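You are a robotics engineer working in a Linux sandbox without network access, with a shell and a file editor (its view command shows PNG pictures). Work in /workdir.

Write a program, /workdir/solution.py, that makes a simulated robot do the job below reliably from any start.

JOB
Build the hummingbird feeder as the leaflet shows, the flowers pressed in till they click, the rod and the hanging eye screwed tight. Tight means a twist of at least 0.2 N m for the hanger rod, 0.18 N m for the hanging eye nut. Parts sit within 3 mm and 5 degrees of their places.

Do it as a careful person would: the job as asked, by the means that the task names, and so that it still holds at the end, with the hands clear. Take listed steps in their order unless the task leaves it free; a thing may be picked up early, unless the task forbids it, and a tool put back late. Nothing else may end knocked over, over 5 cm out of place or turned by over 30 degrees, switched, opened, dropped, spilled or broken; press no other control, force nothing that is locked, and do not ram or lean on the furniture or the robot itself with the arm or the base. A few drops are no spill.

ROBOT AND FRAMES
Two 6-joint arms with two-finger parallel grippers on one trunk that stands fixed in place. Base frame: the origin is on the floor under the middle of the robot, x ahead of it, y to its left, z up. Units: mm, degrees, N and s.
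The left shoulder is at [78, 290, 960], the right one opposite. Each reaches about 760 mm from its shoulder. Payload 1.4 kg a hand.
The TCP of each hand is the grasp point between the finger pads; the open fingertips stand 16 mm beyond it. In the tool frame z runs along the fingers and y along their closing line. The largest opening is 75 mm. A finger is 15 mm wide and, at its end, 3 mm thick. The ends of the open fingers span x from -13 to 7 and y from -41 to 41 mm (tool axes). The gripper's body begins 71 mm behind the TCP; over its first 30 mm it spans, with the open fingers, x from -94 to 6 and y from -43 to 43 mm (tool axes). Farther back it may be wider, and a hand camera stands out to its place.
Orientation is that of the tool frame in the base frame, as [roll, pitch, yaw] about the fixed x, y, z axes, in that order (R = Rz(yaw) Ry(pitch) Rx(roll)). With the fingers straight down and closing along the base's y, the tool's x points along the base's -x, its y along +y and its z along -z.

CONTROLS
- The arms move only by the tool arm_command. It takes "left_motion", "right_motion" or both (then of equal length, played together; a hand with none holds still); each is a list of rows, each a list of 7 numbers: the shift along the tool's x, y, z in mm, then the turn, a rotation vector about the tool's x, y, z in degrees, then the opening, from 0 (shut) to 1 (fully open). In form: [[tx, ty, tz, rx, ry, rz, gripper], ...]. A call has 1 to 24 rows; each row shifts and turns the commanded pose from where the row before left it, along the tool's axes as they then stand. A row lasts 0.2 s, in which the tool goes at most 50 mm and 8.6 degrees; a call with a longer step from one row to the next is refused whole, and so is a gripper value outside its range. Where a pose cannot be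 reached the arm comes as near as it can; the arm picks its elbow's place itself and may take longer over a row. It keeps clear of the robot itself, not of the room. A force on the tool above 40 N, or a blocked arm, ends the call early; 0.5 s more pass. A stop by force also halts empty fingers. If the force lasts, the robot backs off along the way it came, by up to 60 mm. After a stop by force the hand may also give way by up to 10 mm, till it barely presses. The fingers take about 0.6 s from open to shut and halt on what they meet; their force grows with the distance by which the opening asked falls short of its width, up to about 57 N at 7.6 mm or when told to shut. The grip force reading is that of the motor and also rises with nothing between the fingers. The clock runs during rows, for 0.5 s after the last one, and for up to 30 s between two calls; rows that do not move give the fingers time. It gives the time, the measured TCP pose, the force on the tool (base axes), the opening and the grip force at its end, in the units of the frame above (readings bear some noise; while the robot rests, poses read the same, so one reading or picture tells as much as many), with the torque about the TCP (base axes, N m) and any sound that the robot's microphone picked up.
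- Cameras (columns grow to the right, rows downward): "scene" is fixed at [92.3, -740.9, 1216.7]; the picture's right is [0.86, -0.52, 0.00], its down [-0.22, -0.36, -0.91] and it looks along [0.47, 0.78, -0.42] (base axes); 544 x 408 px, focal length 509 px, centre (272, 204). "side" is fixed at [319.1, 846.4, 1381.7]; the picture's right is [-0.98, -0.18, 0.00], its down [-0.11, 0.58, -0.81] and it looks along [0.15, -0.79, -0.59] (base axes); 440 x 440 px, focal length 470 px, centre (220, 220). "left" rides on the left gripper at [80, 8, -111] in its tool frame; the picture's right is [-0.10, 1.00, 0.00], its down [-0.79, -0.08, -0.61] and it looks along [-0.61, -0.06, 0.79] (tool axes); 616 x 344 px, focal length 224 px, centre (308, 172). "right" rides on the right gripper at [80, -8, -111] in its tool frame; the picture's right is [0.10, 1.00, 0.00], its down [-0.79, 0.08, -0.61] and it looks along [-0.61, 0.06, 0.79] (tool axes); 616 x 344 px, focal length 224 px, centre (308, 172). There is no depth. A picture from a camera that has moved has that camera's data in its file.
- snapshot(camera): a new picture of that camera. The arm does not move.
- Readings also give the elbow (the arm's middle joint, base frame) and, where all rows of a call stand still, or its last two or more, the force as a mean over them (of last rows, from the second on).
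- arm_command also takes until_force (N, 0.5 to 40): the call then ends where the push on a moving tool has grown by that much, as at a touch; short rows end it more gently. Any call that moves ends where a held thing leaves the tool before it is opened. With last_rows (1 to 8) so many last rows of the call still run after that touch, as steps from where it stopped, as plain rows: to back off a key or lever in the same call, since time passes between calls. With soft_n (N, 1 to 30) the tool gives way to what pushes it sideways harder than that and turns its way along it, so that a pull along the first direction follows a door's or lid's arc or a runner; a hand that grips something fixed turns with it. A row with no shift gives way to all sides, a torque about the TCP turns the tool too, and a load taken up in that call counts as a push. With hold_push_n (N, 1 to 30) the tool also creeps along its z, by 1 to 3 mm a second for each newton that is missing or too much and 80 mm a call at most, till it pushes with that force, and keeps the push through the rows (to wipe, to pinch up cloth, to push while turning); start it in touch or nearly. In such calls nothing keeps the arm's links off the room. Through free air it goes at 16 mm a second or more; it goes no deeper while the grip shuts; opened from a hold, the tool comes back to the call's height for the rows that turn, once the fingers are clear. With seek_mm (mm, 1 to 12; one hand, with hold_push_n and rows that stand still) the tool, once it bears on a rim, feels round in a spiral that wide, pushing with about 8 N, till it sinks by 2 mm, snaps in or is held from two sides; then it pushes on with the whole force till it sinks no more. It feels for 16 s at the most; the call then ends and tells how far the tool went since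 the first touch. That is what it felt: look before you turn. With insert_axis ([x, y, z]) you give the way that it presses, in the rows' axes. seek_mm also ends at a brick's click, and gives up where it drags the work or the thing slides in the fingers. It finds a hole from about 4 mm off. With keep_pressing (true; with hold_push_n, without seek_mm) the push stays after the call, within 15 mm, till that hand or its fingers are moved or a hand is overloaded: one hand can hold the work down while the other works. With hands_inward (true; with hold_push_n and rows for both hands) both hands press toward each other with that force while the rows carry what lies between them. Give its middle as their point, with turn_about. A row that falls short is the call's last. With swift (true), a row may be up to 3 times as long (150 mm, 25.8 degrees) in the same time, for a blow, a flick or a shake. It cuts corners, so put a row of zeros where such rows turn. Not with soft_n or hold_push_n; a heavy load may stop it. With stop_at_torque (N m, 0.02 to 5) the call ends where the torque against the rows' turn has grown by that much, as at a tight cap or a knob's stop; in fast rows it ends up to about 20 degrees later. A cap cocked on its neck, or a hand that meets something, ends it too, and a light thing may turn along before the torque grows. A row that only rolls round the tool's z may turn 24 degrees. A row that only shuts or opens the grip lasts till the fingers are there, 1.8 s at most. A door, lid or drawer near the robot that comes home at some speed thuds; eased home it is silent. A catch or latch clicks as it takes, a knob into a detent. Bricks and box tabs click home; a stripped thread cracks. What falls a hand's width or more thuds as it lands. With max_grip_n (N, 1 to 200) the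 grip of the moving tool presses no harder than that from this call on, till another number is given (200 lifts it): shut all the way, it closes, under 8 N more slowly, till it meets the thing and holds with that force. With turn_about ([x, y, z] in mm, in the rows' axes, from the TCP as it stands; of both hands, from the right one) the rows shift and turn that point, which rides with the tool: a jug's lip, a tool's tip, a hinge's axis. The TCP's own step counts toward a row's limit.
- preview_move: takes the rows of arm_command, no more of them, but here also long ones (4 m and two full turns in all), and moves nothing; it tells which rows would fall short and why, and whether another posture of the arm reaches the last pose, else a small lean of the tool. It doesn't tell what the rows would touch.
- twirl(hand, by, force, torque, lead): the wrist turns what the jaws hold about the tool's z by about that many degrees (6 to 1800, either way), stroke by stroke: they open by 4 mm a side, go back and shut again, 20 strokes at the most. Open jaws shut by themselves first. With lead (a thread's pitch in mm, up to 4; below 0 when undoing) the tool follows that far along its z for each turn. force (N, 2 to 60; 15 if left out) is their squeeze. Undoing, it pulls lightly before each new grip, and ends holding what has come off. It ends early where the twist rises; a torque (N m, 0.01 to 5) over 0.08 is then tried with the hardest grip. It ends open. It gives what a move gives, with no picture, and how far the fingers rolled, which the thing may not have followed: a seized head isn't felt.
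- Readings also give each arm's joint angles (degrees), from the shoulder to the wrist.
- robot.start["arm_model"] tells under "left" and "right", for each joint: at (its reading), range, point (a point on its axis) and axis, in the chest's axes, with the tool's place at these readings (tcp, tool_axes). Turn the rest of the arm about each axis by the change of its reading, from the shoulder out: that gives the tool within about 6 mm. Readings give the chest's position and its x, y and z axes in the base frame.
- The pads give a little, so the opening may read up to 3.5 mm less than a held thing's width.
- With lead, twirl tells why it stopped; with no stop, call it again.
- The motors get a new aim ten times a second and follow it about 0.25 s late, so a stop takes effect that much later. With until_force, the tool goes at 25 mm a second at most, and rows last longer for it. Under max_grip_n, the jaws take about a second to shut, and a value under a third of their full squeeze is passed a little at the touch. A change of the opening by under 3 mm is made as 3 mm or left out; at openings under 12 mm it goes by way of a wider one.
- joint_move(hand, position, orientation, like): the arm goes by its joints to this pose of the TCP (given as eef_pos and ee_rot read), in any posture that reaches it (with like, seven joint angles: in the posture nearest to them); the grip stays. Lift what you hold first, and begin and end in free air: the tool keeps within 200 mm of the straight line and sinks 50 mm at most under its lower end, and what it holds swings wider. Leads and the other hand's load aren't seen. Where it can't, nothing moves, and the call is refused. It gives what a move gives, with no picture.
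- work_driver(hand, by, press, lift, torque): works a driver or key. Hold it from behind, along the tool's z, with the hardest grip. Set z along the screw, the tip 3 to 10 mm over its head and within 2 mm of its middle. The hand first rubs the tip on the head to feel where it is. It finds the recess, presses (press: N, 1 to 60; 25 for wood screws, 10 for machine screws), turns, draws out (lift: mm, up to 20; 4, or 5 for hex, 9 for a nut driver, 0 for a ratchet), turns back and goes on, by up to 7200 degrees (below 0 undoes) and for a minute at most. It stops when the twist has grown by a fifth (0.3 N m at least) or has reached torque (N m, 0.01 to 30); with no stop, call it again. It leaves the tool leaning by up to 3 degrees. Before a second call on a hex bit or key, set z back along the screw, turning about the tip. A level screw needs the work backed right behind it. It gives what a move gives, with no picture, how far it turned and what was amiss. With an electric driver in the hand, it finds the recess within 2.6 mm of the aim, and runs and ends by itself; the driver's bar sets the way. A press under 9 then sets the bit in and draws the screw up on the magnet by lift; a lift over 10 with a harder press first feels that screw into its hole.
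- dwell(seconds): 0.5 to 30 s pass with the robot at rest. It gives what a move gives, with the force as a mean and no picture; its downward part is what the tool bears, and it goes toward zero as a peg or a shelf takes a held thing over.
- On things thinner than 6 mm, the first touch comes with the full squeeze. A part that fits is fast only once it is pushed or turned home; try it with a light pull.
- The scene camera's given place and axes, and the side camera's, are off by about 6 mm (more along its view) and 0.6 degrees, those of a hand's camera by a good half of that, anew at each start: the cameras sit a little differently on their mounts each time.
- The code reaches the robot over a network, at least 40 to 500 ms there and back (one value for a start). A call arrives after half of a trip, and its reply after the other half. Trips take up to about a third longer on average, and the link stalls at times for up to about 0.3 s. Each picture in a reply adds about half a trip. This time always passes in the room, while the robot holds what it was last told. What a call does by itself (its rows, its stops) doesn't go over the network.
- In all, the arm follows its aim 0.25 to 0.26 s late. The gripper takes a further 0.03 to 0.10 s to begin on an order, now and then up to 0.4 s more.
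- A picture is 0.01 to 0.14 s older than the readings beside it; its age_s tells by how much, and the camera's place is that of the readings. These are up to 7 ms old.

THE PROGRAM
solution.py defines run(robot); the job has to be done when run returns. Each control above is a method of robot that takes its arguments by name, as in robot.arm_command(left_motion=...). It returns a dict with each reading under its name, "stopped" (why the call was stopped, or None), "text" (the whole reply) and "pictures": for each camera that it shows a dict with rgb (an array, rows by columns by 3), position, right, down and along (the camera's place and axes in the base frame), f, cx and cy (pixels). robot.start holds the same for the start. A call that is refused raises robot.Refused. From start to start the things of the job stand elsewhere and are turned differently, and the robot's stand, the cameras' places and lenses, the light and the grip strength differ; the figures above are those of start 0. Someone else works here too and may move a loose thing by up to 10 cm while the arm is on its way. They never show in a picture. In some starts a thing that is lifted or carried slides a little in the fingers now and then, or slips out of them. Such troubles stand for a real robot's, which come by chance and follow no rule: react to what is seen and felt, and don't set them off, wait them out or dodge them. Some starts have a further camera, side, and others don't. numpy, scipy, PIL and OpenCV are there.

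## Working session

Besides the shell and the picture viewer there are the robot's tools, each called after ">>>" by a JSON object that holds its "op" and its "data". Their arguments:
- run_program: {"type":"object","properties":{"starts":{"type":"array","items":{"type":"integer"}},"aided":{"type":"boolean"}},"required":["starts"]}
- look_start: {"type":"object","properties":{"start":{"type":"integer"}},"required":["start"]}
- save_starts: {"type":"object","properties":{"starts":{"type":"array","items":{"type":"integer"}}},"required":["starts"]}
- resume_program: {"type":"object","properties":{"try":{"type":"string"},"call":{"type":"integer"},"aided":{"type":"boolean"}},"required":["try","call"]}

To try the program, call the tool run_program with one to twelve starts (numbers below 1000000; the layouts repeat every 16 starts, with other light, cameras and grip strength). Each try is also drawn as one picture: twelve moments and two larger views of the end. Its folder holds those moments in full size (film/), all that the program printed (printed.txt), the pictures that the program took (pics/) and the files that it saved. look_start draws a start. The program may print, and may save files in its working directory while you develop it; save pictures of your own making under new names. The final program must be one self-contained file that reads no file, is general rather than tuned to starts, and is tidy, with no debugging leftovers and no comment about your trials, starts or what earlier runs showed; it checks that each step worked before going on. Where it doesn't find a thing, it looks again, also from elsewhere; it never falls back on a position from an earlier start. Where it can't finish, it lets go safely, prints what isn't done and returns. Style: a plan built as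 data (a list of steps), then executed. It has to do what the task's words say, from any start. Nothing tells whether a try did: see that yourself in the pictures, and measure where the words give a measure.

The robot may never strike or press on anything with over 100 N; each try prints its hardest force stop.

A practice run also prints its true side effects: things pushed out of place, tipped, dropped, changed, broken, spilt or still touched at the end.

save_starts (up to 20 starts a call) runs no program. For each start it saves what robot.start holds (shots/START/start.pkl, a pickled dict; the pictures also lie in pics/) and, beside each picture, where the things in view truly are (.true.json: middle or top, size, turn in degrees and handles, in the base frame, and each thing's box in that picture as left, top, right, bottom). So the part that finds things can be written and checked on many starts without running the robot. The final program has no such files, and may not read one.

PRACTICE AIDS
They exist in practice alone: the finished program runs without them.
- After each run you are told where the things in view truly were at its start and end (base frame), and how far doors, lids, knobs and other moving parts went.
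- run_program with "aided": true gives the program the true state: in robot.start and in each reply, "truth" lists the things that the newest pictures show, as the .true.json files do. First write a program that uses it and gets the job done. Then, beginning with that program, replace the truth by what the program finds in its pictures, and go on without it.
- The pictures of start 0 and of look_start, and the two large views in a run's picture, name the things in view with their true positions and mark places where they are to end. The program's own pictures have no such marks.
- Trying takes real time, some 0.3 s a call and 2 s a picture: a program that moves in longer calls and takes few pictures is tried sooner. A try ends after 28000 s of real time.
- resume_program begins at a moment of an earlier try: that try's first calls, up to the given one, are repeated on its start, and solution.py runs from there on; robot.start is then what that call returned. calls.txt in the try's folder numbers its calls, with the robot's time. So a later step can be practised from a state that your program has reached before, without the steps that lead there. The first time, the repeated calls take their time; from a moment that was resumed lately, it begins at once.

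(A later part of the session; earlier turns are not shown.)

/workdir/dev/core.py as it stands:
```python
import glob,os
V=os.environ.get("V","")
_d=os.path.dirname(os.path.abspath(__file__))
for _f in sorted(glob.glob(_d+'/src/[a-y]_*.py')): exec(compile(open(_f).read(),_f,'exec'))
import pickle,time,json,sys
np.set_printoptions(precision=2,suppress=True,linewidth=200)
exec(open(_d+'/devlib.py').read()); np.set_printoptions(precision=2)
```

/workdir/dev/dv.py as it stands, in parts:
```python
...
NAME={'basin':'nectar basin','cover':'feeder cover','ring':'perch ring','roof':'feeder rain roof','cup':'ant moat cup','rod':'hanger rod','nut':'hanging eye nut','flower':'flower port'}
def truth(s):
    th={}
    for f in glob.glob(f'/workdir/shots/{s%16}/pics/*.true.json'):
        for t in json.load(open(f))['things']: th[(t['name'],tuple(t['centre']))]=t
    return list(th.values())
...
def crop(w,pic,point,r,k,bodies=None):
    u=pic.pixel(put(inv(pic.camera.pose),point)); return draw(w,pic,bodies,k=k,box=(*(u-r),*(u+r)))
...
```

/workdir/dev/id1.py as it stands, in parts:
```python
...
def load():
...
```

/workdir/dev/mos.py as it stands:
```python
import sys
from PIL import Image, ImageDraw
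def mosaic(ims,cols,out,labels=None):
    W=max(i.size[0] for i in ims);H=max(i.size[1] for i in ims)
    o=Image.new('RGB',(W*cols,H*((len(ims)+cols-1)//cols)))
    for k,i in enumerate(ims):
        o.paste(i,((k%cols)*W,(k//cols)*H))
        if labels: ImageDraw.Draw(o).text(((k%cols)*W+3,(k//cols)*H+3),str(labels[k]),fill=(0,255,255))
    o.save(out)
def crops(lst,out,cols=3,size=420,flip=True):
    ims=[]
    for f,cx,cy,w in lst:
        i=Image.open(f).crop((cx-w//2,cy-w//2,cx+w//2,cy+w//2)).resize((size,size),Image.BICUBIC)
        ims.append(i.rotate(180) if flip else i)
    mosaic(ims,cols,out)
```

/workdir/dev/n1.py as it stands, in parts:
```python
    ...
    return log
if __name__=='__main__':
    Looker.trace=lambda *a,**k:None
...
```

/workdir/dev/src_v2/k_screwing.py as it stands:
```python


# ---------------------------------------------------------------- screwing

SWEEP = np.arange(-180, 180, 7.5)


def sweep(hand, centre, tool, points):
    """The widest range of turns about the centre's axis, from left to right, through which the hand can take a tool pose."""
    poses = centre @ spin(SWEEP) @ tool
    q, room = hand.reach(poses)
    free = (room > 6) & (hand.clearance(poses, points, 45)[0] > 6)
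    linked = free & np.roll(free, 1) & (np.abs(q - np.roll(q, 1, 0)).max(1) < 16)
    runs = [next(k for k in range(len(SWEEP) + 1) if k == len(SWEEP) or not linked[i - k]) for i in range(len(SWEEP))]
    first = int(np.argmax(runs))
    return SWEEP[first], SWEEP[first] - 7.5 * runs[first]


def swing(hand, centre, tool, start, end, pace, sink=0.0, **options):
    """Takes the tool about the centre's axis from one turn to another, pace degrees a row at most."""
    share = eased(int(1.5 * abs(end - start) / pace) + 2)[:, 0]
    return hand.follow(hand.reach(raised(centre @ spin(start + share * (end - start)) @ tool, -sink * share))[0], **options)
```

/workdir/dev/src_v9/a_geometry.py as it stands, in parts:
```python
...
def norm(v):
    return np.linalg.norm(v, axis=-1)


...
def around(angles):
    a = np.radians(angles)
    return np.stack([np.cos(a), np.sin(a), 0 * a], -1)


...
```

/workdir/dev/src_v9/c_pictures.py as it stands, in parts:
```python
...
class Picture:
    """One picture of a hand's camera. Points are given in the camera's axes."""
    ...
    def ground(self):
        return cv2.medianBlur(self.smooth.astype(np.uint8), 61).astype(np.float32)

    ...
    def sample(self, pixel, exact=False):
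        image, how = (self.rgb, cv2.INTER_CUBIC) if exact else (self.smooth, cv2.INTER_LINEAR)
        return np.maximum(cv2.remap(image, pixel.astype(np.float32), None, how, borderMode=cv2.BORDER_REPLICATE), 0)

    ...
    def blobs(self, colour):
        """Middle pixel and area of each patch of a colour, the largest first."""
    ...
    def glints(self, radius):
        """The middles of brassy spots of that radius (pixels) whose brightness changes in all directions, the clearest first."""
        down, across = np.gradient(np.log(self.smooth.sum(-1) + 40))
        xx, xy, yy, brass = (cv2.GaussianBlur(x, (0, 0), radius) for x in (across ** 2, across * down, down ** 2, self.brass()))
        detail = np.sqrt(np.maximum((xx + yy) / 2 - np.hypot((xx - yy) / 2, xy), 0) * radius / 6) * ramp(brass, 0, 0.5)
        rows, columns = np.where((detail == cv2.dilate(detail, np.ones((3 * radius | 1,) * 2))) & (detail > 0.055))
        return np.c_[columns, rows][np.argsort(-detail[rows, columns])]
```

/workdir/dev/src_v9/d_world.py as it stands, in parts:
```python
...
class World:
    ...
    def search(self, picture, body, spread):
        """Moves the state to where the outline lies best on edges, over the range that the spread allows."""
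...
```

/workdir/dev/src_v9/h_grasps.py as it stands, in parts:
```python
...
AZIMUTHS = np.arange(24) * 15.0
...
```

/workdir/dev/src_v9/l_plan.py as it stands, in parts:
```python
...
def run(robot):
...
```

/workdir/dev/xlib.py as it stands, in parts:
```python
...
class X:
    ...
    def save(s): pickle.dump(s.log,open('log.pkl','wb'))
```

```bash
cd /workdir/runs; rm -f /tmp/c.png; python3 - <<E
from PIL import Image
fs=['026_start433/pics/478_left.png','026_start433/pics/512_left.png','026_start426/pics/545_left.png','026_start426/pics/571_left.png']
W=Image.new('RGB',(616*2*2//2*2,344*2*2//2*2))
for i,f in enumerate(fs): W.paste(Image.open(f).resize((1232,688),Image.LANCZOS),((i%2)*1232,(i//2)*688))
W.resize((1848,1032)).save('/tmp/c.png')
E
cat ../dev/src/f_finding.py
```

```text
# ---------------------------------------------------------------- finding the parts

FLOWERS = ['flower 1', 'flower 2', 'flower 3', 'flower 4']
PARTS = ['basin', 'ring', 'cover', 'roof', 'cup', *FLOWERS, 'rod', 'nut']
TABLE = np.array([(230, -620), (790, 760)])

# How a part may rest: its tilt, the height of its origin, how far the tilt may be off, the height on its axis
# of the patch that shows, and by how much better a rare stance has to fit.
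Stance = namedtuple('Stance', 'tilt lift give seen rare', defaults=[0.0])
STANCES = {'basin': [Stance(0, 0, 3, 34)], 'ring': [Stance(0, 0, 4, 8), Stance(16, 23, 6, 8)],
           'cover': [Stance(0, 0, 4, 14), Stance(18, 21, 6, 14)],
           'roof': [Stance(0, 0, 4, 21), Stance(22, 28, 6, 21)], 'cup': [Stance(0, 0, 6, 14), Stance(20, 4, 6, 14)],
           'flower': [Stance(0, 0, 3, 21), Stance(61, 3, 5, 21), Stance(180, 23.3, 3, 21)],
           'rod': [Stance(0, 0, 2, 30), Stance(0, 0, 2, 8), Stance(92, 14.5, 3, 40), Stance(92, 14.5, 3, 8)],
           'nut': [Stance(90, 12, 8, 10), Stance(0, 0, 3, 12), Stance(112, 13, 6, 10, 0.08)]}

# The least and the largest area of a part's patch, how far off it can be made out, and how well it has to fit.
Patch = namedtuple('Patch', 'low high farthest least', defaults=[0.6])
PATCHES = {'basin': Patch(2500, 22000, 650), 'ring': Patch(900, 6000, 650), 'cover': Patch(3500, 22000, 650),
           'roof': Patch(3500, 26000, 650), 'cup': Patch(600, 4500, 560), 'flower': Patch(250, 1500, 520),
           'rod': Patch(350, 3000, 560), 'nut': Patch(100, 1200, 520, 0.48)}


def height_rows(world, part):
    rows = part.jacobian()[2:3].copy()
    rows[0, world.table] -= 1
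    return rows


def afloat(world, part):
    """Whether a loose part, as it is believed to lie, would rest on neither the board nor the table."""
    return not -BOARD - 6 < put(part.pose, part.shape.cloud)[:, 2].min() - world.board < 7


def settle(world, part):
    """Uses that a loose part stands level on the board or on the table, once the pictures leave no doubt."""
    if part.level or part.parent:
        return
    pose, J = part.pose, part.jacobian()
    stance = min(STANCES[part.kind], key=lambda stance: abs(stance.tilt - angle(pose[:3, 2], UP)))
    lying = stance.tilt % 180 > 0
    if not lying:
        rows, misses = J[3:5] / 0.15, np.degrees(np.cross(pose[:3, 2], UP))[:2] * np.sign(pose[2, 2]) / 0.15
        if world.surprise(rows, misses) > 12:
            return
        world.learn(rows, misses)
    rows = height_rows(world, part)
    above, doubt = part.place[2] - stance.lift - world.board, np.sqrt(rows @ world.spread @ rows.T).item()
    for level in (0, -BOARD):
        if abs(above - level) < 2.5 * doubt + 0.7 and (doubt < 1.6 or level == 0 and part.shape.radius > 50):
            give = 1.0 if lying else 0.25
            world.learn(rows / give, np.array([level - above]) / give)
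            part.level = True
            return


def patch_point(world, picture, pixel, height):
    eye = picture.camera.pose
    ray = eye[:3, :3] @ picture.ray(pixel)
    return eye[:3, 3] + ray * (world.board + height - eye[2, 3]) / min(ray[2], -1e-3)


def resting_pose(world, picture, pixel, stance, turn):
    R = rot(turn * UP) @ rot((stance.tilt, 0, 0))
    return frame(patch_point(world, picture, pixel, stance.lift + R[2, 2] * stance.seen) - R[:, 2] * stance.seen, R)


def try_stance(world, picture, part, pixel, stance, turn):
    """Fits the part to a patch, supposing that it rests in that stance. Returns how well that went."""
    lying = stance.tilt % 180 > 0
    turning = 12 if lying else 4 if part.shape.symmetry else 0
    part.put_at(resting_pose(world, picture, pixel, stance, turn), [40, 40, 40, stance.give, stance.give, turning])
    world.learn(height_rows(world, part) / 4, np.array([-0.5]))
    start, near = world.state.copy(), np.zeros(len(world.state))
    near[part.at[:2]] = (0.25 * part.shape.size + 1) ** 2
    world.search(picture, part, np.diag(near))
    if part.shape.radius > 50:
        start = world.state.copy()
        world.refine(picture, part, start, world.spread, (9, 9, 5))
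    if part.shape.symmetry and not lying:
        part.base = part.base @ spin(world.turn_to_fit(picture, part))
    fit = world.refine(picture, part, start, world.spread, (4, 4, 2, 2))
    shown = world.outline(picture, part, 4)[1]
    if fit is None or shown < 0.45:
        return 0.0
    world.state = start
    doubt = stance.rare + 0.012 * world.surprise(fit.rows, fit.misses)
    if stance.tilt:
        doubt += 0.12 * ramp(norm(part.place - picture.camera.place), 200, 400) + 0.4 * (1 - shown) * (part.kind == 'nut')
    world.learn(fit.rows, fit.misses)
    return fit.quality - doubt


def likely_turns(world, picture, part, pixel, stance):
    """The two most likely headings of a part that lies on its side."""
    turns, scores = np.arange(0, 360, 15.0), []
    shifts = np.stack(np.meshgrid(*[np.arange(-9, 9.1, 1.5)] * 2, 0), -1).reshape(-1, 3) @ picture.camera.pose[:3, :3]
    for turn in turns:
        C = inv(picture.camera.pose) @ resting_pose(world, picture, pixel, stance, turn)
        scores.append(picture.scores(C, whole_outline(part.shape.contours, inv(C)[:3, 3], 3 / picture.f), shifts, 1.3).max())
    first = np.argmax(scores)
    return turns[first], turns[np.argmax(np.where(np.abs((turns - turns[first] + 180) % 360 - 180) > 40, scores, 0))]


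def stances(world, picture, part, pixel):
    """A trial for each way in which the part may rest at that pixel."""
    for stance in STANCES[part.kind]:
        for turn in likely_turns(world, picture, part, pixel, stance) if stance.tilt % 180 else (0,):
            yield partial(try_stance, world, picture, part, pixel, stance, turn)


def explained(world, picture, pixel, colour):
    """Whether a patch belongs to a part that is already accounted for."""
    eye = picture.camera.pose
    ray = eye[:3, :3] @ picture.ray(pixel)
    for part in world.things():
        alike = colour in (part.shape.colour, 'brass') and (part.kind, colour) != ('ring', 'brass')
        if part.sure and alike or (part.kind, colour) == ('rod', 'yellow'):
            if norm(np.cross(put(part.pose, part.shape.cloud) - eye[:3, 3], ray)).min() < 7 or (
                    part.kind == 'ring' and norm(np.cross(part.place - eye[:3, 3], ray)) < 30):
                return True
    return False


def spots(picture, part):
    """Pixels at which the part may be, each with the least and the largest distance that suits what shows there."""
    low, high, farthest, _ = PATCHES[part.kind]
    if part.kind == 'nut':
        return [(pixel, near, far) for radius, near, far in ((8, 0, 320), (5, 320, farthest)) for pixel in picture.glints(radius)]
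    scales = ((pixel, picture.f / np.sqrt(area * picture.ray(pixel)[2] ** 3)) for pixel, area in picture.blobs(part.shape.colour))
    return [(pixel, scale * np.sqrt(low), min(scale * np.sqrt(high), farthest)) for pixel, scale in scales]


def patches(world, picture, part):
    """The patches in the picture whose colour, size and place suit the part."""
    eye = picture.camera.place
    for pixel, near, far in spots(picture, part):
        point = patch_point(world, picture, pixel, 15)
        if (near < norm(point - eye) < far and (point[:2] > TABLE[0]).all() and (point[:2] < TABLE[1]).all()
                and not explained(world, picture, pixel, part.shape.colour)
                and (part.kind != 'nut' or world.in_sight(eye, point + 12 * around([0, 120, 240]), part).all())):
            yield pixel, point


def find(world, picture):
    """Looks all over the picture for the loose parts whose place is not sure. Poor fits are kept as leads."""
    def missing(kind):
        return [part for part in world.parts.values() if part.kind == kind and not part.sure and part.parent is None]

    for kinds in (['basin'], ['ring'], ['cover', 'roof'], ['cup'], ['rod'], ['flower'], ['nut']):
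        options = []
        for part in [part for kind in kinds for part in missing(kind)[:1]]:
            before = part.base, world.state, world.spread
            for pixel, point in patches(world, picture, part):
                score = world.best_of(part, stances(world, picture, part, pixel), 0, 0.78)
                part.base, world.state, world.spread = before
                options.append((score - 0.1 * part.known * ramp(norm((point - part.place)[:2]), 0, 100), score, part.kind, pixel, point))
        for _, score, kind, pixel, point in sorted(options, key=lambda option: -option[0]):
            if missing(kind) and not explained(world, picture, pixel, SHAPES[kind].colour):
                part = min(missing(kind), key=lambda part: norm(part.place - point) if part.known else 60)
                least = PATCHES[kind].least
                if score > least and world.best_of(part, stances(world, picture, part, pixel), least - 0.1, 0.78):
                    part.known, part.sure, part.level = True, True, False
                    settle(world, part)
                else:
                    world.leads.append((score, kind, point))
```

View /tmp/c.png

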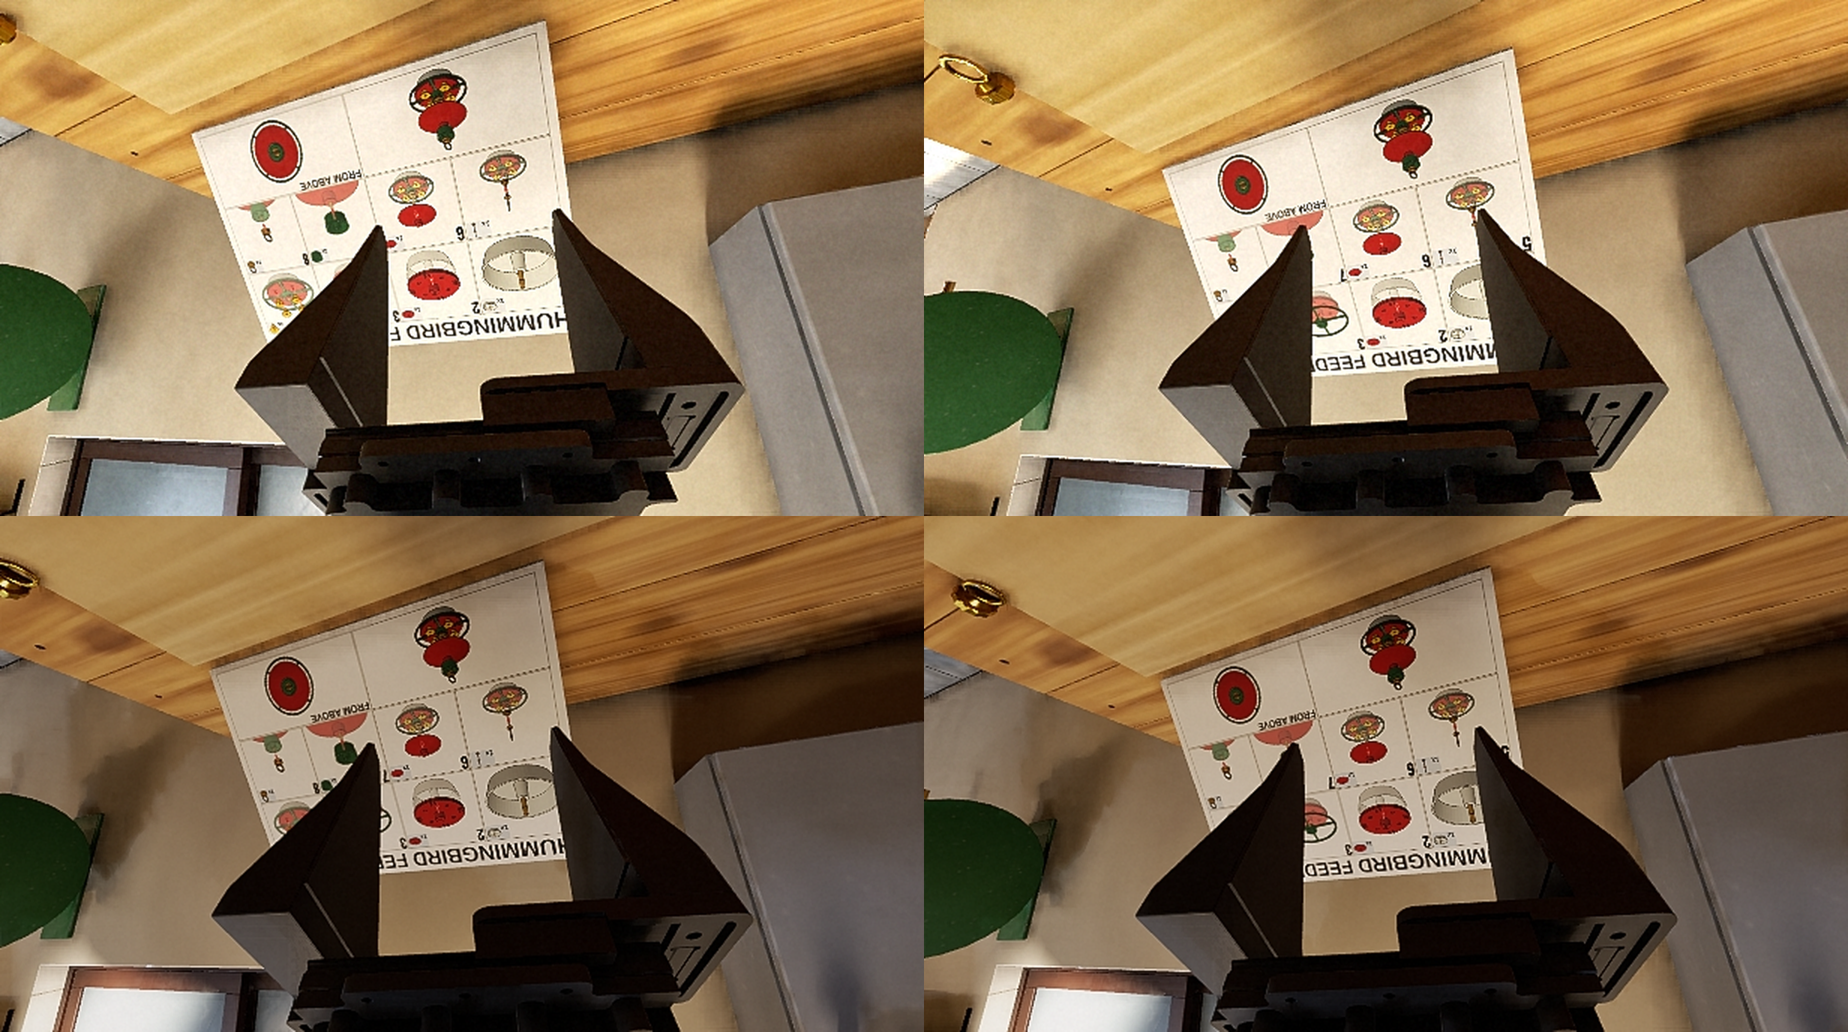

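View /workdir/runs/026_start430/film.png

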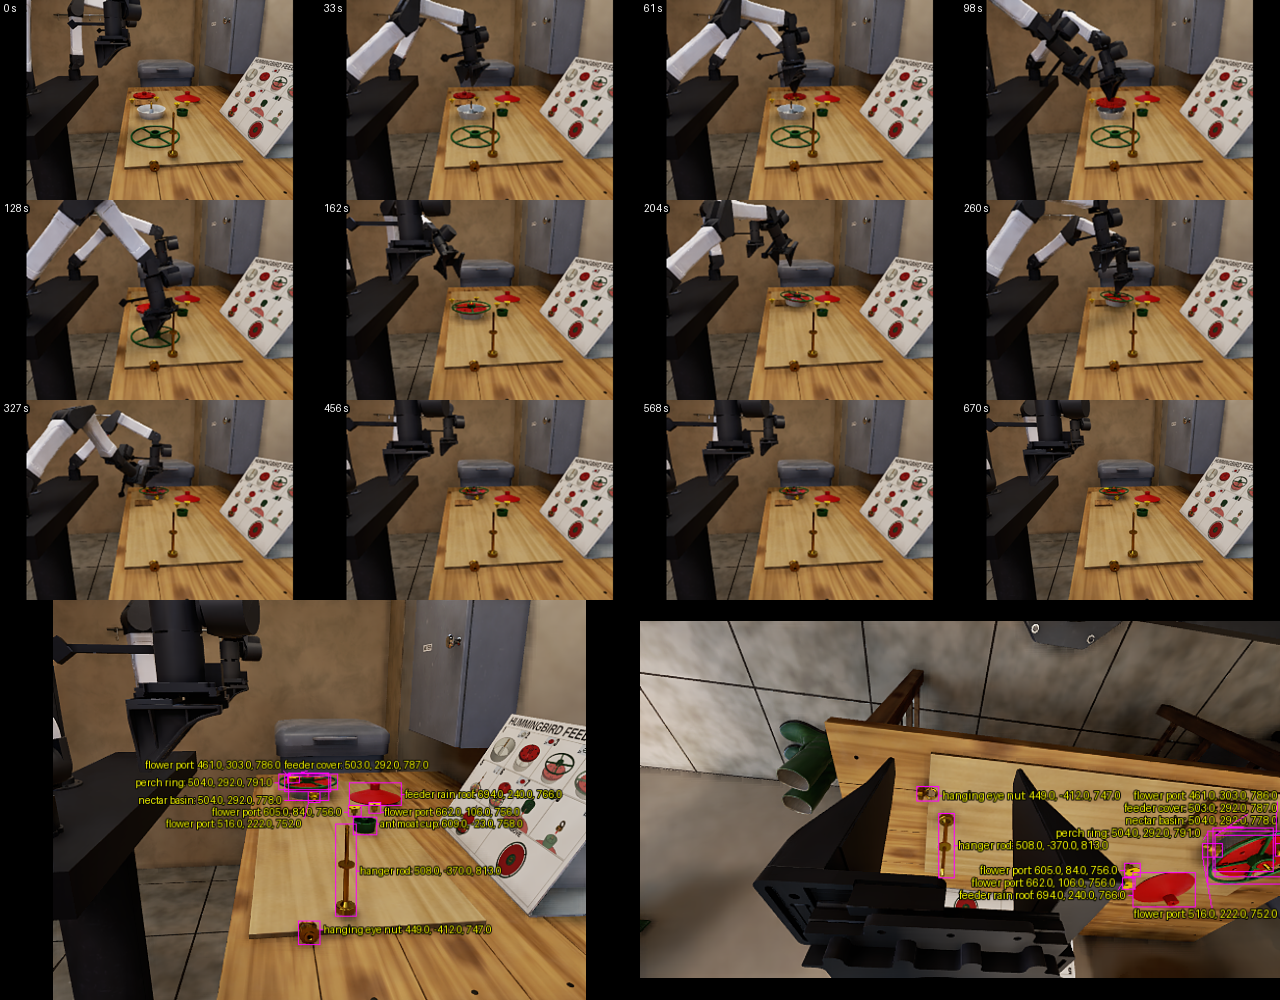

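```bash
cd /workdir/dev; cat src/c_pictures.py; cd ../runs; python3 - <<E
import json,glob,re,numpy as np
fs=sorted(glob.glob('026_start430/pics/*.json'),key=lambda f:int(re.search(r'/(\d+)_',f[12:])[1]))
o=[]
for f in fs[:75]:
    d=json.load(open(f)); p=np.array(d['position']); a=np.array(d['along']); dn=np.array(d['down']); v=a-0.42*dn; t=(750-p[2])/v[2]
    o.append(f.split('/')[-1][:5]+' z%d '%p[2]+str((p+t*v).round()[:2].astype(int)))
print('; '.join(o))
E
```

```text
# ---------------------------------------------------------------- pictures

def colour_match(colour, rgb):
    """How much each pixel looks like the named colour, from 0 to 1."""
    r, g, b = rgb[..., 0], rgb[..., 1], rgb[..., 2]
    total, hue = r + g + b + 30, (g - b) / (np.maximum(r - b, 0) + 6)
    if colour == 'red':
        return ramp(hue, 0.36, 0.2) * ramp(r - g, 18, 36)
    if colour == 'green':
        return ramp((g - r) / total, 0, 0.06)
    if colour == 'yellow':
        return ramp((g - b) / (r + 10), 0.42, 0.55) * ramp(hue, 0.62, 0.74) * ramp((g - r) / total, 0.05, 0.02)
    return ramp(b / (np.maximum(r, g) + 5), 0.62, 0.76) * ramp(total, 150, 260)


def brassy(rgb, ground):
    """Brass has the hue of wood, but less blue than whatever lies around it."""
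    r, g, b = rgb[..., 0], rgb[..., 1], rgb[..., 2]
    hue, bluer = (g - b) / (np.maximum(r - b, 0) + 6), (ground[..., 2] + 5) / (ground[..., 0] + 15) - (b + 5) / (r + 15)
    return ramp(bluer, 0.04, 0.16) * ramp(hue, 0.2, 0.33) * ramp(r - g, -8, 4)


def gleaming(rgb, ground):
    """Where brass mirrors the light, it is brighter than the wood and has more green."""
    r, g, b = rgb[..., 0], rgb[..., 1], rgb[..., 2]
    greener = (g + 5) / (r + 15) - (ground[..., 1] + 5) / (ground[..., 0] + 15)
    return ramp(g - ground[..., 1], 3, 15) * ramp(greener, 0.01, 0.05) * ramp(r - b, 15, 40) * ramp(r - g, -8, 4)


def yellower(rgb, ground):
    """In shadow a flower turns brown, but it stays yellower than the wood around it."""
    def tint(colour):
        return (colour[..., 1] - colour[..., 2]) / (colour[..., 0] + 20)
    return ramp(tint(rgb) - tint(ground), 0.1, 0.22) * ramp(tint(rgb), 0.36, 0.46) * ramp(rgb[..., 0] - rgb[..., 1], -12, 0)


def leaning(colour, rgb):
    """How far each pixel leans to the named colour, whatever the light; a step of 1 is a clear one."""
    r, g, b = rgb[..., 0], rgb[..., 1], rgb[..., 2]
    total = r + g + b + 20
    if colour == 'red':
        return (r - 2 * g + b) / total / 0.25
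    if colour == 'green':
        return (g - r) / total / 0.1
    if colour == 'yellow':
        return (np.minimum(r, g) - b) / total / 0.08
    return (b - r) / total / 0.12


LEAST_LEANING = {'red': 0.4, 'green': -1.0, 'yellow': 1.2, 'white': -1.8}


def edge_match(look, inside, outside):
    """How much the colours on the two sides look like such an edge, from 0 to 1."""
    if look == 'glossy':
        return np.maximum(edge_match('green', inside, outside), 0.8 * edge_match('dark', inside, outside))
    if look in ('dark', 'lit'):
        brighter = np.log((outside.sum(-1) + 40) / (inside.sum(-1) + 40))
        return ramp(brighter, 0.1, 0.6) if look == 'dark' else ramp(-brighter, 0.03, 0.25)
    contrast = ramp(norm(inside - outside) / np.sqrt(np.minimum(inside.sum(-1) + outside.sum(-1) + 60, 500) / 500), 8, 45)
    if look == 'any':
        return 0.7 * contrast
    if look == 'brass':
        shines = ramp(outside[..., 0], 75, 50) * ramp(inside[..., 0] - outside[..., 0], 6, 20) * ramp(inside[..., 1] - inside[..., 2], 6, 14)
        dull = (0.35 + 0.65 * np.maximum(brassy(inside, outside), shines)) * (1 - 0.8 * brassy(outside, inside))
        return np.sqrt(contrast) * np.maximum(dull, gleaming(inside, outside))
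    lean = leaning(look, inside)
    step = np.maximum(ramp(lean - leaning(look, outside), 0.25, 1), 0.35 * contrast * ramp(lean - leaning(look, outside), -0.4, 0))
    return np.maximum(colour_match(look, inside) - colour_match(look, outside), step * ramp(lean - LEAST_LEANING[look], 0, 0.6))


Outline = namedtuple('Outline', 'points tangents outward looks')


def whole_outline(contours, eye, spacing):
    """Points on the contours as the eye sees them, spacing (radians) apart."""
    found = [(*contour(eye, spacing * norm(eye)), look) for look, contour in contours]
    return Outline(*(np.concatenate([piece[i] for piece in found]) for i in range(3)),
                   np.concatenate([np.full(len(piece[0]), piece[3]) for piece in found]))


class Picture:
    """One picture of a hand's camera. Points are given in the camera's axes."""

    def __init__(self, camera, data):
        self.camera, self.rgb, self.f = camera, data['rgb'].astype(np.float32), data['f']
        self.centre, self.size = np.array([data['cx'], data['cy']]) - 0.5, np.array(self.rgb.shape[1::-1])

    @cached_property
    def smooth(self):
        return cv2.GaussianBlur(self.rgb, (0, 0), 0.7)

    @cached_property
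    def ground(self):
        return cv2.medianBlur(self.smooth.astype(np.uint8), 61).astype(np.float32)

    def pixel(self, points):
        return self.centre + self.f * points[..., :2] / np.maximum(points[..., 2:], 1)

    def ray(self, pixel):
        return unit(np.append((pixel - self.centre) / self.f, 1))

    def within(self, points, border=4):
        pixel = self.pixel(points)
        return (points[..., 2] > 20) & ((pixel > border) & (pixel < self.size - 1 - border)).all(-1)

    def sample(self, pixel, exact=False):
        image, how = (self.rgb, cv2.INTER_CUBIC) if exact else (self.smooth, cv2.INTER_LINEAR)
        return np.maximum(cv2.remap(image, pixel.astype(np.float32), None, how, borderMode=cv2.BORDER_REPLICATE), 0)

    def normals(self, C, outline):
        points = put(C, outline.points)
        pixel = self.pixel(points)
        along, out = (self.pixel(points + 0.1 * way @ C[:3, :3].T) - pixel for way in (outline.tangents, outline.outward))
        normal = unit(along[:, ::-1] * (-1, 1))
        return points, pixel, normal * np.sign((out * normal).sum(1))[:, None]

    def scores(self, C, outline, shifts, spread):
        """How well the outline, at pose C and moved by each of the shifts, lies on edges."""
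        points, _, normal = self.normals(C, outline)
        points = points + shifts[:, None]
        pixel, seen = self.pixel(points), self.within(points)
        inside, outside = self.sample(pixel - spread * normal), self.sample(pixel + spread * normal)
        total = sum((edge_match(look, inside[:, k], outside[:, k]) * seen[:, k]).sum(1)
                    for look in set(outline.looks) for k in [outline.looks == look])
        return total / np.maximum(seen.sum(1), 0.6 * len(normal))

    def edges(self, pixel, normal, looks, reach):
        """Along each normal, the offset of the best edge within reach (pixels), how good it is, and whether there is light to see it by."""
        offsets = np.arange(-reach - 2, reach + 2.1, 0.5)
        strip, beside = pixel[:, None] + offsets[:, None] * normal[:, None], 0.7 * normal[:, None, ::-1] * (-1, 1)
        rgb = (self.sample(strip + beside, True) + self.sample(strip - beside, True)) / 2
        slope = norm(rgb[:, 2:] - rgb[:, :-2])
        before, at, after = slope[:, 2:-4], slope[:, 3:-3], slope[:, 4:-2]
        match = np.zeros(at.shape)
        for look in set(looks):
            k = looks == look
            match[k] = edge_match(look, rgb[k, 1:-7], rgb[k, 7:-1])
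        match *= (at >= before) & (at > after)
        best = np.arange(len(at)), (match * at / (at + 20) * np.exp(-0.5 * (offsets[4:-4] / reach) ** 2)).argmax(1)
        a, b, c = before[best], at[best], after[best]
        offset = offsets[4:-4][best[1]] + np.clip(0.25 * (a - c) / np.minimum(a - 2 * b + c, -1e-6), -0.5, 0.5)
        return offset, match[best], ramp(rgb.sum(-1).max(1), 40, 120)

    def brass(self):
        return brassy(self.smooth, self.ground) * ramp(norm(self.smooth - self.ground), 25, 45) * (self.ground[..., 0] > 50)

    def blobs(self, colour):
        """Middle pixel and area of each patch of a colour, the largest first."""
        match = self.brass() if colour == 'brass' else colour_match(colour, self.smooth)
        on_wood = self.ground[..., 0] > 1.3 * self.ground[..., 2] + 15
        if colour == 'yellow':
            match = np.maximum(match, yellower(self.smooth, self.ground) * on_wood)
        if colour == 'green':
            match = np.maximum(match, ramp(leaning(colour, self.smooth), -0.3, 0.5) * ramp(self.smooth[..., 1] - self.smooth[..., 2], 1, 6) * on_wood)
        mask = cv2.morphologyEx((match > 0.5).astype(np.uint8), cv2.MORPH_CLOSE, np.ones((3, 3)))
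        _, _, stats, middles = cv2.connectedComponentsWithStats(mask)
        return [(middles[i], stats[i, 4]) for i in np.argsort(-stats[:, 4]) if i and stats[i, 4] > 12]

    def glints(self, radius):
        """The middles of brassy spots of that radius (pixels) whose brightness changes in all directions, the clearest first."""
        down, across = np.gradient(np.log(self.smooth.sum(-1) + 40))
        xx, xy, yy, brass = (cv2.GaussianBlur(x, (0, 0), radius) for x in (across ** 2, across * down, down ** 2, self.brass()))
        detail = np.sqrt(np.maximum((xx + yy) / 2 - np.hypot((xx - yy) / 2, xy), 0) * radius / 6) * ramp(brass, 0, 0.5)
        rows, columns = np.where((detail == cv2.dilate(detail, np.ones((3 * radius | 1,) * 2))) & (detail > 0.055))
        return np.c_[columns, rows][np.argsort(-detail[rows, columns])]
000_l z1116 [295 440]; 000_s z1077 [  152 -3498]; 000_s z1575 [2022 2105]; 000_r z1114 [ 304 -156]; 002_l z1110 [346 371]; 005_l z1065 [508 290]; 008_r z1111 [ 345 -267]; 011_r z1069 [ 529 -169]; 013_r z998 [463  -8]; 016_l z963 [449 316]; 018_l z892 [408 320]; 019_l z892 [408 320]; 027_r z1000 [460  -9]; 030_l z960 [508 288]; 032_l z893 [469 291]; 035_l z862 [463 294]; 040_l z874 [473 297]; 045_l z922 [466 -13]; 046_r z935 [514  26]; 049_l z917 [473 -13]; 050_r z935 [514  26]; 052_l z910 [468  -6]; 053_r z934 [513  26]; 056_l z910 [468  -7]; 057_r z934 [512  25]; 060_l z916 [471 -11]; 061_r z934 [512  25]; 064_l z916 [470 -12]; 065_r z934 [511  25]; 068_l z906 [461  -4]; 069_r z934 [510  25]; 075_l z918 [465  -2]; 076_r z934 [510  25]; 079_l z965 [517 212]; 081_r z959 [ 469 -226]; 084_r z898 [ 429 -217]; 086_r z868 [ 422 -213]; 092_r z880 [ 429 -219]; 096_r z930 [464 -13]; 097_l z928 [475 -29]; 099_r z913 [457 -25]; 100_l z927 [474 -29]; 103_r z912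 [460 -25]; 104_l z927 [473 -28]; 106_r z903 [452 -31]; 107_l z927 [473 -28]; 113_l z926 [470 -27]; 114_r z932 [461 -21]; 118_l z957 [460  -8]; 120_l z926 [457   0]; 128_l z932 [453   2]; 137_l z1039 [507 215]; 142_r z1000 [540 289]; 144_l z1110 [321 360]; 148_l z1067 [506 300]; 150_r z1108 [ 351 -256]; 152_r z1061 [ 530 -173]; 155_l z1061 [483 132]; 158_r z1059 [468 -14]; 160_l z1005 [525 115]; 163_l z973 [491 141]; 165_l z941 [480 144]; 174_l z946 [487 142]; 176_l z929 [484 295]; 183_l z1038 [517 275]; 185_l z962 [374 185]; 187_l z939 [338 188]; 189_l z908 [333 191]; 194_l z919 [333 192]; 197_l z948 [423 318]; 198_r z833 [526 376]; 200_l z935 [425 318]; 201_r z832 [524 373]; 204_l z933 [426 315]; 205_r z832 [522 370]
```

```bash
cd /workdir/dev; cat > n2.py <<'E'
from dv import *
import json,glob,re
from PIL import Image
from multiprocessing import Pool
def one(run):
    s=int(run.split('start')[1]); th=truth(s%16); nut=[t for t in th if t['name']==NAME['nut']]
    nut=np.array(nut[0]['centre']) if nut else np.array([0,0,0.])
    fs=sorted(glob.glob(run+'/pics/*.json'),key=lambda f:int(re.search(r'/(\d+)_',f[f.index('pics'):])[1]))
    fs=[f for f in fs if ('left' in f or 'right' in f) and '/000_' not in f]; out=[]
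    for f in fs[:7]+fs[7::9]:
        d=json.load(open(f)); d['rgb']=np.array(Image.open(f[:-4]+'png').convert('RGB')); p=Picture(None,d); R=np.array([d['right'],d['down'],d['along']]).T; e=np.array(d['position'])
        for kind,px in [('nut',x) for r in (8,5) for x in p.glints(r)]+[('flower',x) for x,a in p.blobs('yellow') if a>25]:
            ray=R@p.ray(px)
            if ray[2]>-.1: continue
            pt=e+ray*(759-e[2])/ray[2]
            if norm(pt-e)>520 or not 230<pt[0]<830: continue
            g=p.ground[int(px[1]),int(px[0])]
            near=[t for t in th if t['name']==NAME[kind] and norm((np.array(t['centre'])-pt)[:2])<40]
            out.append((s,kind,bool(near) and (kind=='nut' or f in fs[:7]),pt.round(),g,g[2]/(g[0]+5),f,px))
    return out
if __name__=='__main__':
    runs=sorted(glob.glob('/workdir/runs/02[46]_start*'))
    with Pool(2) as P: O=sum(P.map(one,runs),[])
    pickle.dump(O,open('/tmp/n2.pkl','wb'))
    for s in sorted({o[0] for o in O}):
        t=[o[5] for o in O if o[0]==s and o[2]]; g=[o[5] for o in O if o[0]==s and not o[2] and o[3][0]>700 and abs(o[3][1])<330]
        print(s,'true',len(t),np.round(np.sort(t)[[0,len(t)//2,-2,-1]],2) if len(t)>1 else t,'far',np.round(np.sort(g),2)[:14])
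E
time python3 n2.py
```

```text
402 true 13 [0.26 0.35 0.41 0.44] far [0.13 0.15 0.2  0.23 0.24 0.24 0.24 0.29 0.34 0.38 0.41 0.44 0.45 0.51]
403 true 15 [0.01 0.31 0.4  0.42] far [0.24 0.31 0.31 0.32 0.33 0.34 0.34 0.35 0.36 0.38 0.38 0.39 0.4  0.41]
404 true 17 [0.16 0.32 0.41 0.47] far [0.13 0.26 0.31 0.33 0.33 0.34 0.36 0.38 0.39 0.47 0.5  0.5  0.53 0.59]
405 true 15 [0.29 0.36 0.49 0.49] far [0.42 0.7  0.71]
406 true 25 [0.09 0.38 0.45 0.45] far [0.12 0.28 0.33 0.34 0.36 0.37 0.43 0.51 0.54 0.58 0.6  0.73 0.74]
407 true 23 [0.11 0.36 0.45 0.48] far [0.36 0.36 0.42 0.48 0.49 0.5  0.51 0.51 0.52 0.53]
408 true 12 [0.37 0.44 0.5  0.5 ] far [0.32 0.35 0.36 0.36 0.37 0.37 0.39 0.39 0.42 0.42 0.43 0.47 0.48 0.48]
409 true 12 [0.04 0.39 0.42 0.44] far [0.41 0.49 0.49 0.52 0.54 0.56 0.58 0.58 0.62 0.62 0.63 0.65 0.66]
410 true 21 [0.26 0.38 0.42 0.45] far [0.3  0.3  0.49 0.5  0.51 0.52 0.52 0.52 0.61 0.62 0.64 0.64 0.68 0.68]
411 true 17 [0.33 0.42 0.44 0.48] far [0.33 0.34 0.35 0.42 0.45 0.47 0.48 0.49 0.57 0.6  0.62 0.63 0.63 0.69]
412 true 29 [0.24 0.4  0.64 0.65] far [0.11 0.12 0.17 0.19 0.32 0.32 0.35 0.35 0.38 0.39 0.41 0.44 0.46 0.48]
413 true 25 [0.18 0.42 0.49 0.5 ] far []
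419 true 20 [0.01 0.34 0.43 0.52] far [0.25 0.31 0.38 0.39 0.45 0.63 0.85]
421 true 15 [0.35 0.42 0.49 0.49] far [0.12 0.17 0.17 0.21 0.3  0.35 0.49 0.53 0.54 0.54 0.54 0.55 0.56 0.6 ]
422 true 31 [0.11 0.42 0.49 0.49] far [0.13 0.39 0.4  0.41 0.41 0.44 0.49 0.49 0.5  0.51 0.54 0.56 0.6  0.67]
424 true 15 [0.29 0.33 0.41 0.41] far [0.12 0.14 0.16 0.28 0.29 0.3  0.33 0.33 0.35 0.36 0.37 0.38 0.42 0.44]
425 true 17 [0.28 0.39 0.45 0.46] far [0.37 0.38 0.4  0.43 0.48 0.5  0.57 0.59 0.59 0.6  0.61 0.65 0.67 0.67]
426 true 23 [0.19 0.33 0.37 0.41] far [0.15 0.41 0.44 0.44 0.44 0.44 0.45 0.45 0.47 0.62 0.62 0.64 0.64 0.64]
428 true 39 [0.22 0.41 0.66 0.67] far [0.41 0.43 0.48 0.52 0.52 0.52 0.53 0.55 0.58 0.6  0.63 0.64 0.66 0.67]
429 true 26 [0.33 0.49 0.53 0.54] far [0.51 0.75 0.8  0.84 0.84]
430 true 23 [0.09 0.41 0.53 0.53] far [0.26 0.26 0.27 0.76 0.84]
431 true 19 [0.22 0.36 0.51 0.51] far [0.1  0.15 0.21 0.24 0.33 0.39 0.43 0.43 0.48 0.49 0.49 0.51 0.54 0.59]
432 true 13 [0.26 0.36 0.41 0.42] far [0.31 0.32 0.33 0.34 0.35 0.35 0.36 0.37 0.37 0.37 0.37 0.37 0.38 0.39]
433 true 16 [0.32 0.39 0.45 0.47] far [0.2  0.21 0.21 0.21 0.23 0.32 0.38 0.39 0.41 0.43 0.43 0.44 0.49 0.49]
real	0m47.094s
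user	1m24.719s
sys	0m4.663s
```

```bash
cd /workdir/dev; cat > n3.py <<'E'
from dv import *
import json
from PIL import Image
O=pickle.load(open('/tmp/n2.pkl','rb')); cache={}
def score(p,px,dist,lo=.56):
    rgb=p.sample(px+p.f/dist*np.array([24,33,42])[:,None,None]*around(AZIMUTHS)[:,:2])
    return ((rgb[...,2]>lo*(rgb[...,0]+5))&(rgb[...,2]>70)).any(0).mean()
R=[]
for o in O:
    f=o[6]
    if f not in cache:
        cache.clear(); d=json.load(open(f)); d['rgb']=np.array(Image.open(f[:-4]+'png').convert('RGB')); cache[f]=Picture(None,d),np.array(d['position'])
    p,e=cache[f]; R.append([score(p,o[7],norm(o[3]-e)*p.ray(o[7])[2],lo) for lo in (.52,.56,.6)])
R=np.array(R); T=np.array([o[2] for o in O]); F=np.array([not o[2] and o[3][0]>690 and abs(o[3][1])<330 for o in O])
for k in range(3): print('true',np.histogram(R[T,k],np.arange(0,1.11,.1))[0],'far',np.histogram(R[F,k],np.arange(0,1.11,.1))[0])
def mosaic(idx):
    W=Image.new('RGB',(120*16,120*((len(idx)+15)//16)))
    for n,i in enumerate(idx):
        x,y=O[i][7]; im=Image.open(O[i][6][:-4]+'png').convert('RGB').crop((int(x)-40,int(y)-40,int(x)+40,int(y)+40)).resize((120,120))
        from PIL import ImageDraw; D=ImageDraw.Draw(im); D.text((1,1),f'{O[i][0]} {O[i][1][0]} {R[i,1]:.2f}',fill=(0,0,255)); D.ellipse((57,57,63,63),outline=(0,255,255)); W.paste(im,(n%16*120,n//16*120))
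    return W
a=[i for i in np.argsort(-R[:,1]) if T[i]][:16]; b=[i for i in np.argsort(-R[:,1]) if F[i] and .2<R[i,1]<.8]; b=b[::max(1,len(b)//80+1)][:80]
mosaic(a+b).save('/tmp/c.png')
E
rm -f /tmp/c.png; time python3 n3.py
```

```text
true [312  48  54  26  12  16   5   4   2   2   0] far [ 71  31  48  37  16  15  16 122  91  81  19]
true [384  37  43   9   1   6   0   1   0   0   0] far [ 79  28  48  33  15  15  17 124  89  80  19]
true [403  38  30   8   0   2   0   0   0   0   0] far [ 80  27  49  32  15  16  18 127  88  76  19]
real	0m13.097s
user	0m13.037s
sys	0m0.235s
```

View /tmp/c.png

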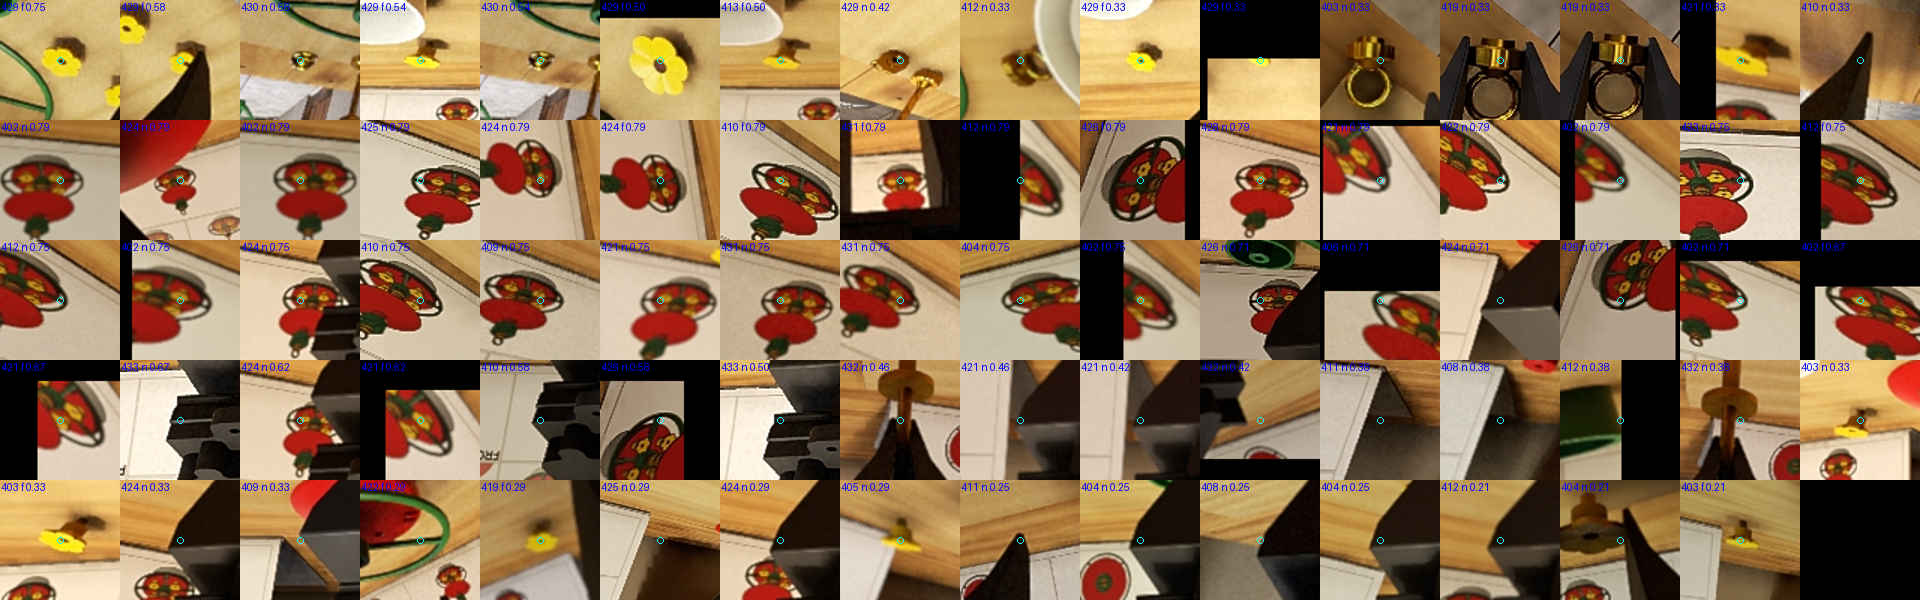

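```bash
cd /workdir/dev; cat > n4.py <<'E'
from dv import *
import json,re
from PIL import Image
out=[]
for run in sorted(glob.glob('/workdir/runs/0[12]*_start*')):
    fs=sorted(glob.glob(run+'/pics/*_left.json'))[1:3]; w=[];pp=[]
    for f in fs:
        d=json.load(open(f)); im=np.array(Image.open(f[:-4]+'png').convert('RGB')).astype(float); im=cv2.GaussianBlur(im,(0,0),.7); R=np.array([d['right'],d['down'],d['along']]).T; e=np.array(d['position'])
        v,u=np.mgrid[0:344:4,0:616:4]; ray=np.stack([(u-308)/d['f'],(v-172)/d['f'],np.ones(u.shape)],-1)@R.T; pt=e+ray*((744-e[2])/np.minimum(ray[...,2],-1e-3))[...,None]
        c=im[v,u]; m=(pt[...,0]>400)&(pt[...,0]<640)&(pt[...,1]>0)&(pt[...,1]<400)&(c[...,0]>110)&(c[...,1]>.6*c[...,0])
        if m.sum()>100: r=(c[...,2]/(c[...,0]+5))[m]; w.append(np.percentile(r,(50,80)))
    if w: out.append((*np.max(w,0).round(2),run[14:]))
out.sort(); print(len(out),out[::12],out[-10:])
E
time python3 n4.py; grep -n "def clear_hands" -A32 src/k_screwing.py; grep -n "def screw_on" -A22 src/k_screwing.py
```

```text
52 [(np.float64(0.41), np.float64(0.7), '022_start305'), (np.float64(0.44), np.float64(0.78), '023_start34'), (np.float64(0.47), np.float64(0.74), '024_start413'), (np.float64(0.49), np.float64(0.81), '022_start328'), (np.float64(0.54), np.float64(0.9), '024_start408')] [(np.float64(0.5), np.float64(0.86), '024_start404'), (np.float64(0.5), np.float64(0.87), '022_start308'), (np.float64(0.51), np.float64(0.88), '024_start411'), (np.float64(0.52), np.float64(0.77), '022_start317'), (np.float64(0.54), np.float64(0.85), '021_start202'), (np.float64(0.54), np.float64(0.85), '021_start204'), (np.float64(0.54), np.float64(0.9), '024_start408'), (np.float64(0.55), np.float64(0.65), '026_start429'), (np.float64(0.56), np.float64(0.87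), '022_start312'), (np.float64(0.57), np.float64(0.86), '021_start200')]
193:    def clear_hands(self):
194-        """Sets down what the hands hold and takes them aside, as far as that works. What has caught its thread stays on it."""
195-        for hand in self.hands:
196-            with suppress(*self.faults):
197-                if hand.held and hand.held.kind in THREADED and self.over_build(hand.held) and self.pull(hand, Mount(hand.held)):
198-                    self.let_go(hand, self.basin)
199-            with suppress(*self.faults):
200-                if hand.held:
201-                    self.put_away(hand)
202-                hand.queue([hand.slack])
203-                hand.set_fingers(hand.width + 14)
204-                hand.withdraw()
205-        for hand in self.hands:
206-            with suppress(*self.faults):
207-                self.stand_aside(hand)
85:    def screw_on(self, name):
86-        """Starts a threaded part on its thread, unless an earlier attempt has left it there."""
87-        mount = Mount(self.parts[name])
88-        if not self.stands_on_thread(mount):
89-            hand, mount = self.fetch(mount.part, [mount])
90-            self.insert(hand, mount, self.start_thread)
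91-            self.let_go(hand, self.basin)
92-            if not self.stands_on_thread(mount):
93-                raise Trouble('the %s does not stay on its thread' % name)
94-        self.fasten(mount)
95-
96-    def best_stroke(self, part):
97-        """The longest stroke that either hand can make, steep ones preferred."""
98-        hold, axis, others, options = KNOBS[part.kind], self.axis(part), self.left.obstacles(skip=[part], arms=False), []
99-        pitches = np.arange(0, 61, 7.5)
100-        for hand in self.hands:
101-            for pitch, tool in zip(pitches, grips(hold, pitches)[0]):
102-                spans = sweep(hand, axis, tool, others, hold.width + 16)
103-                start = SWEEP[spans.argmax()]
104-                options.append((spans.max() - 1.5 * abs(pitch - 5), Stroke(hand, tool, start, start - spans.max(), part.place)))
105-        stroke = max(options, key=lambda option: option[0])[1]
106-        self.trace('stroke', stroke.hand.side, angle(stroke.tool[:3, 2], -UP), stroke.start, stroke.end)
107-        if stroke.start - stroke.end < 30:
real	0m2.615s
user	0m2.582s
sys	0m0.091s
```

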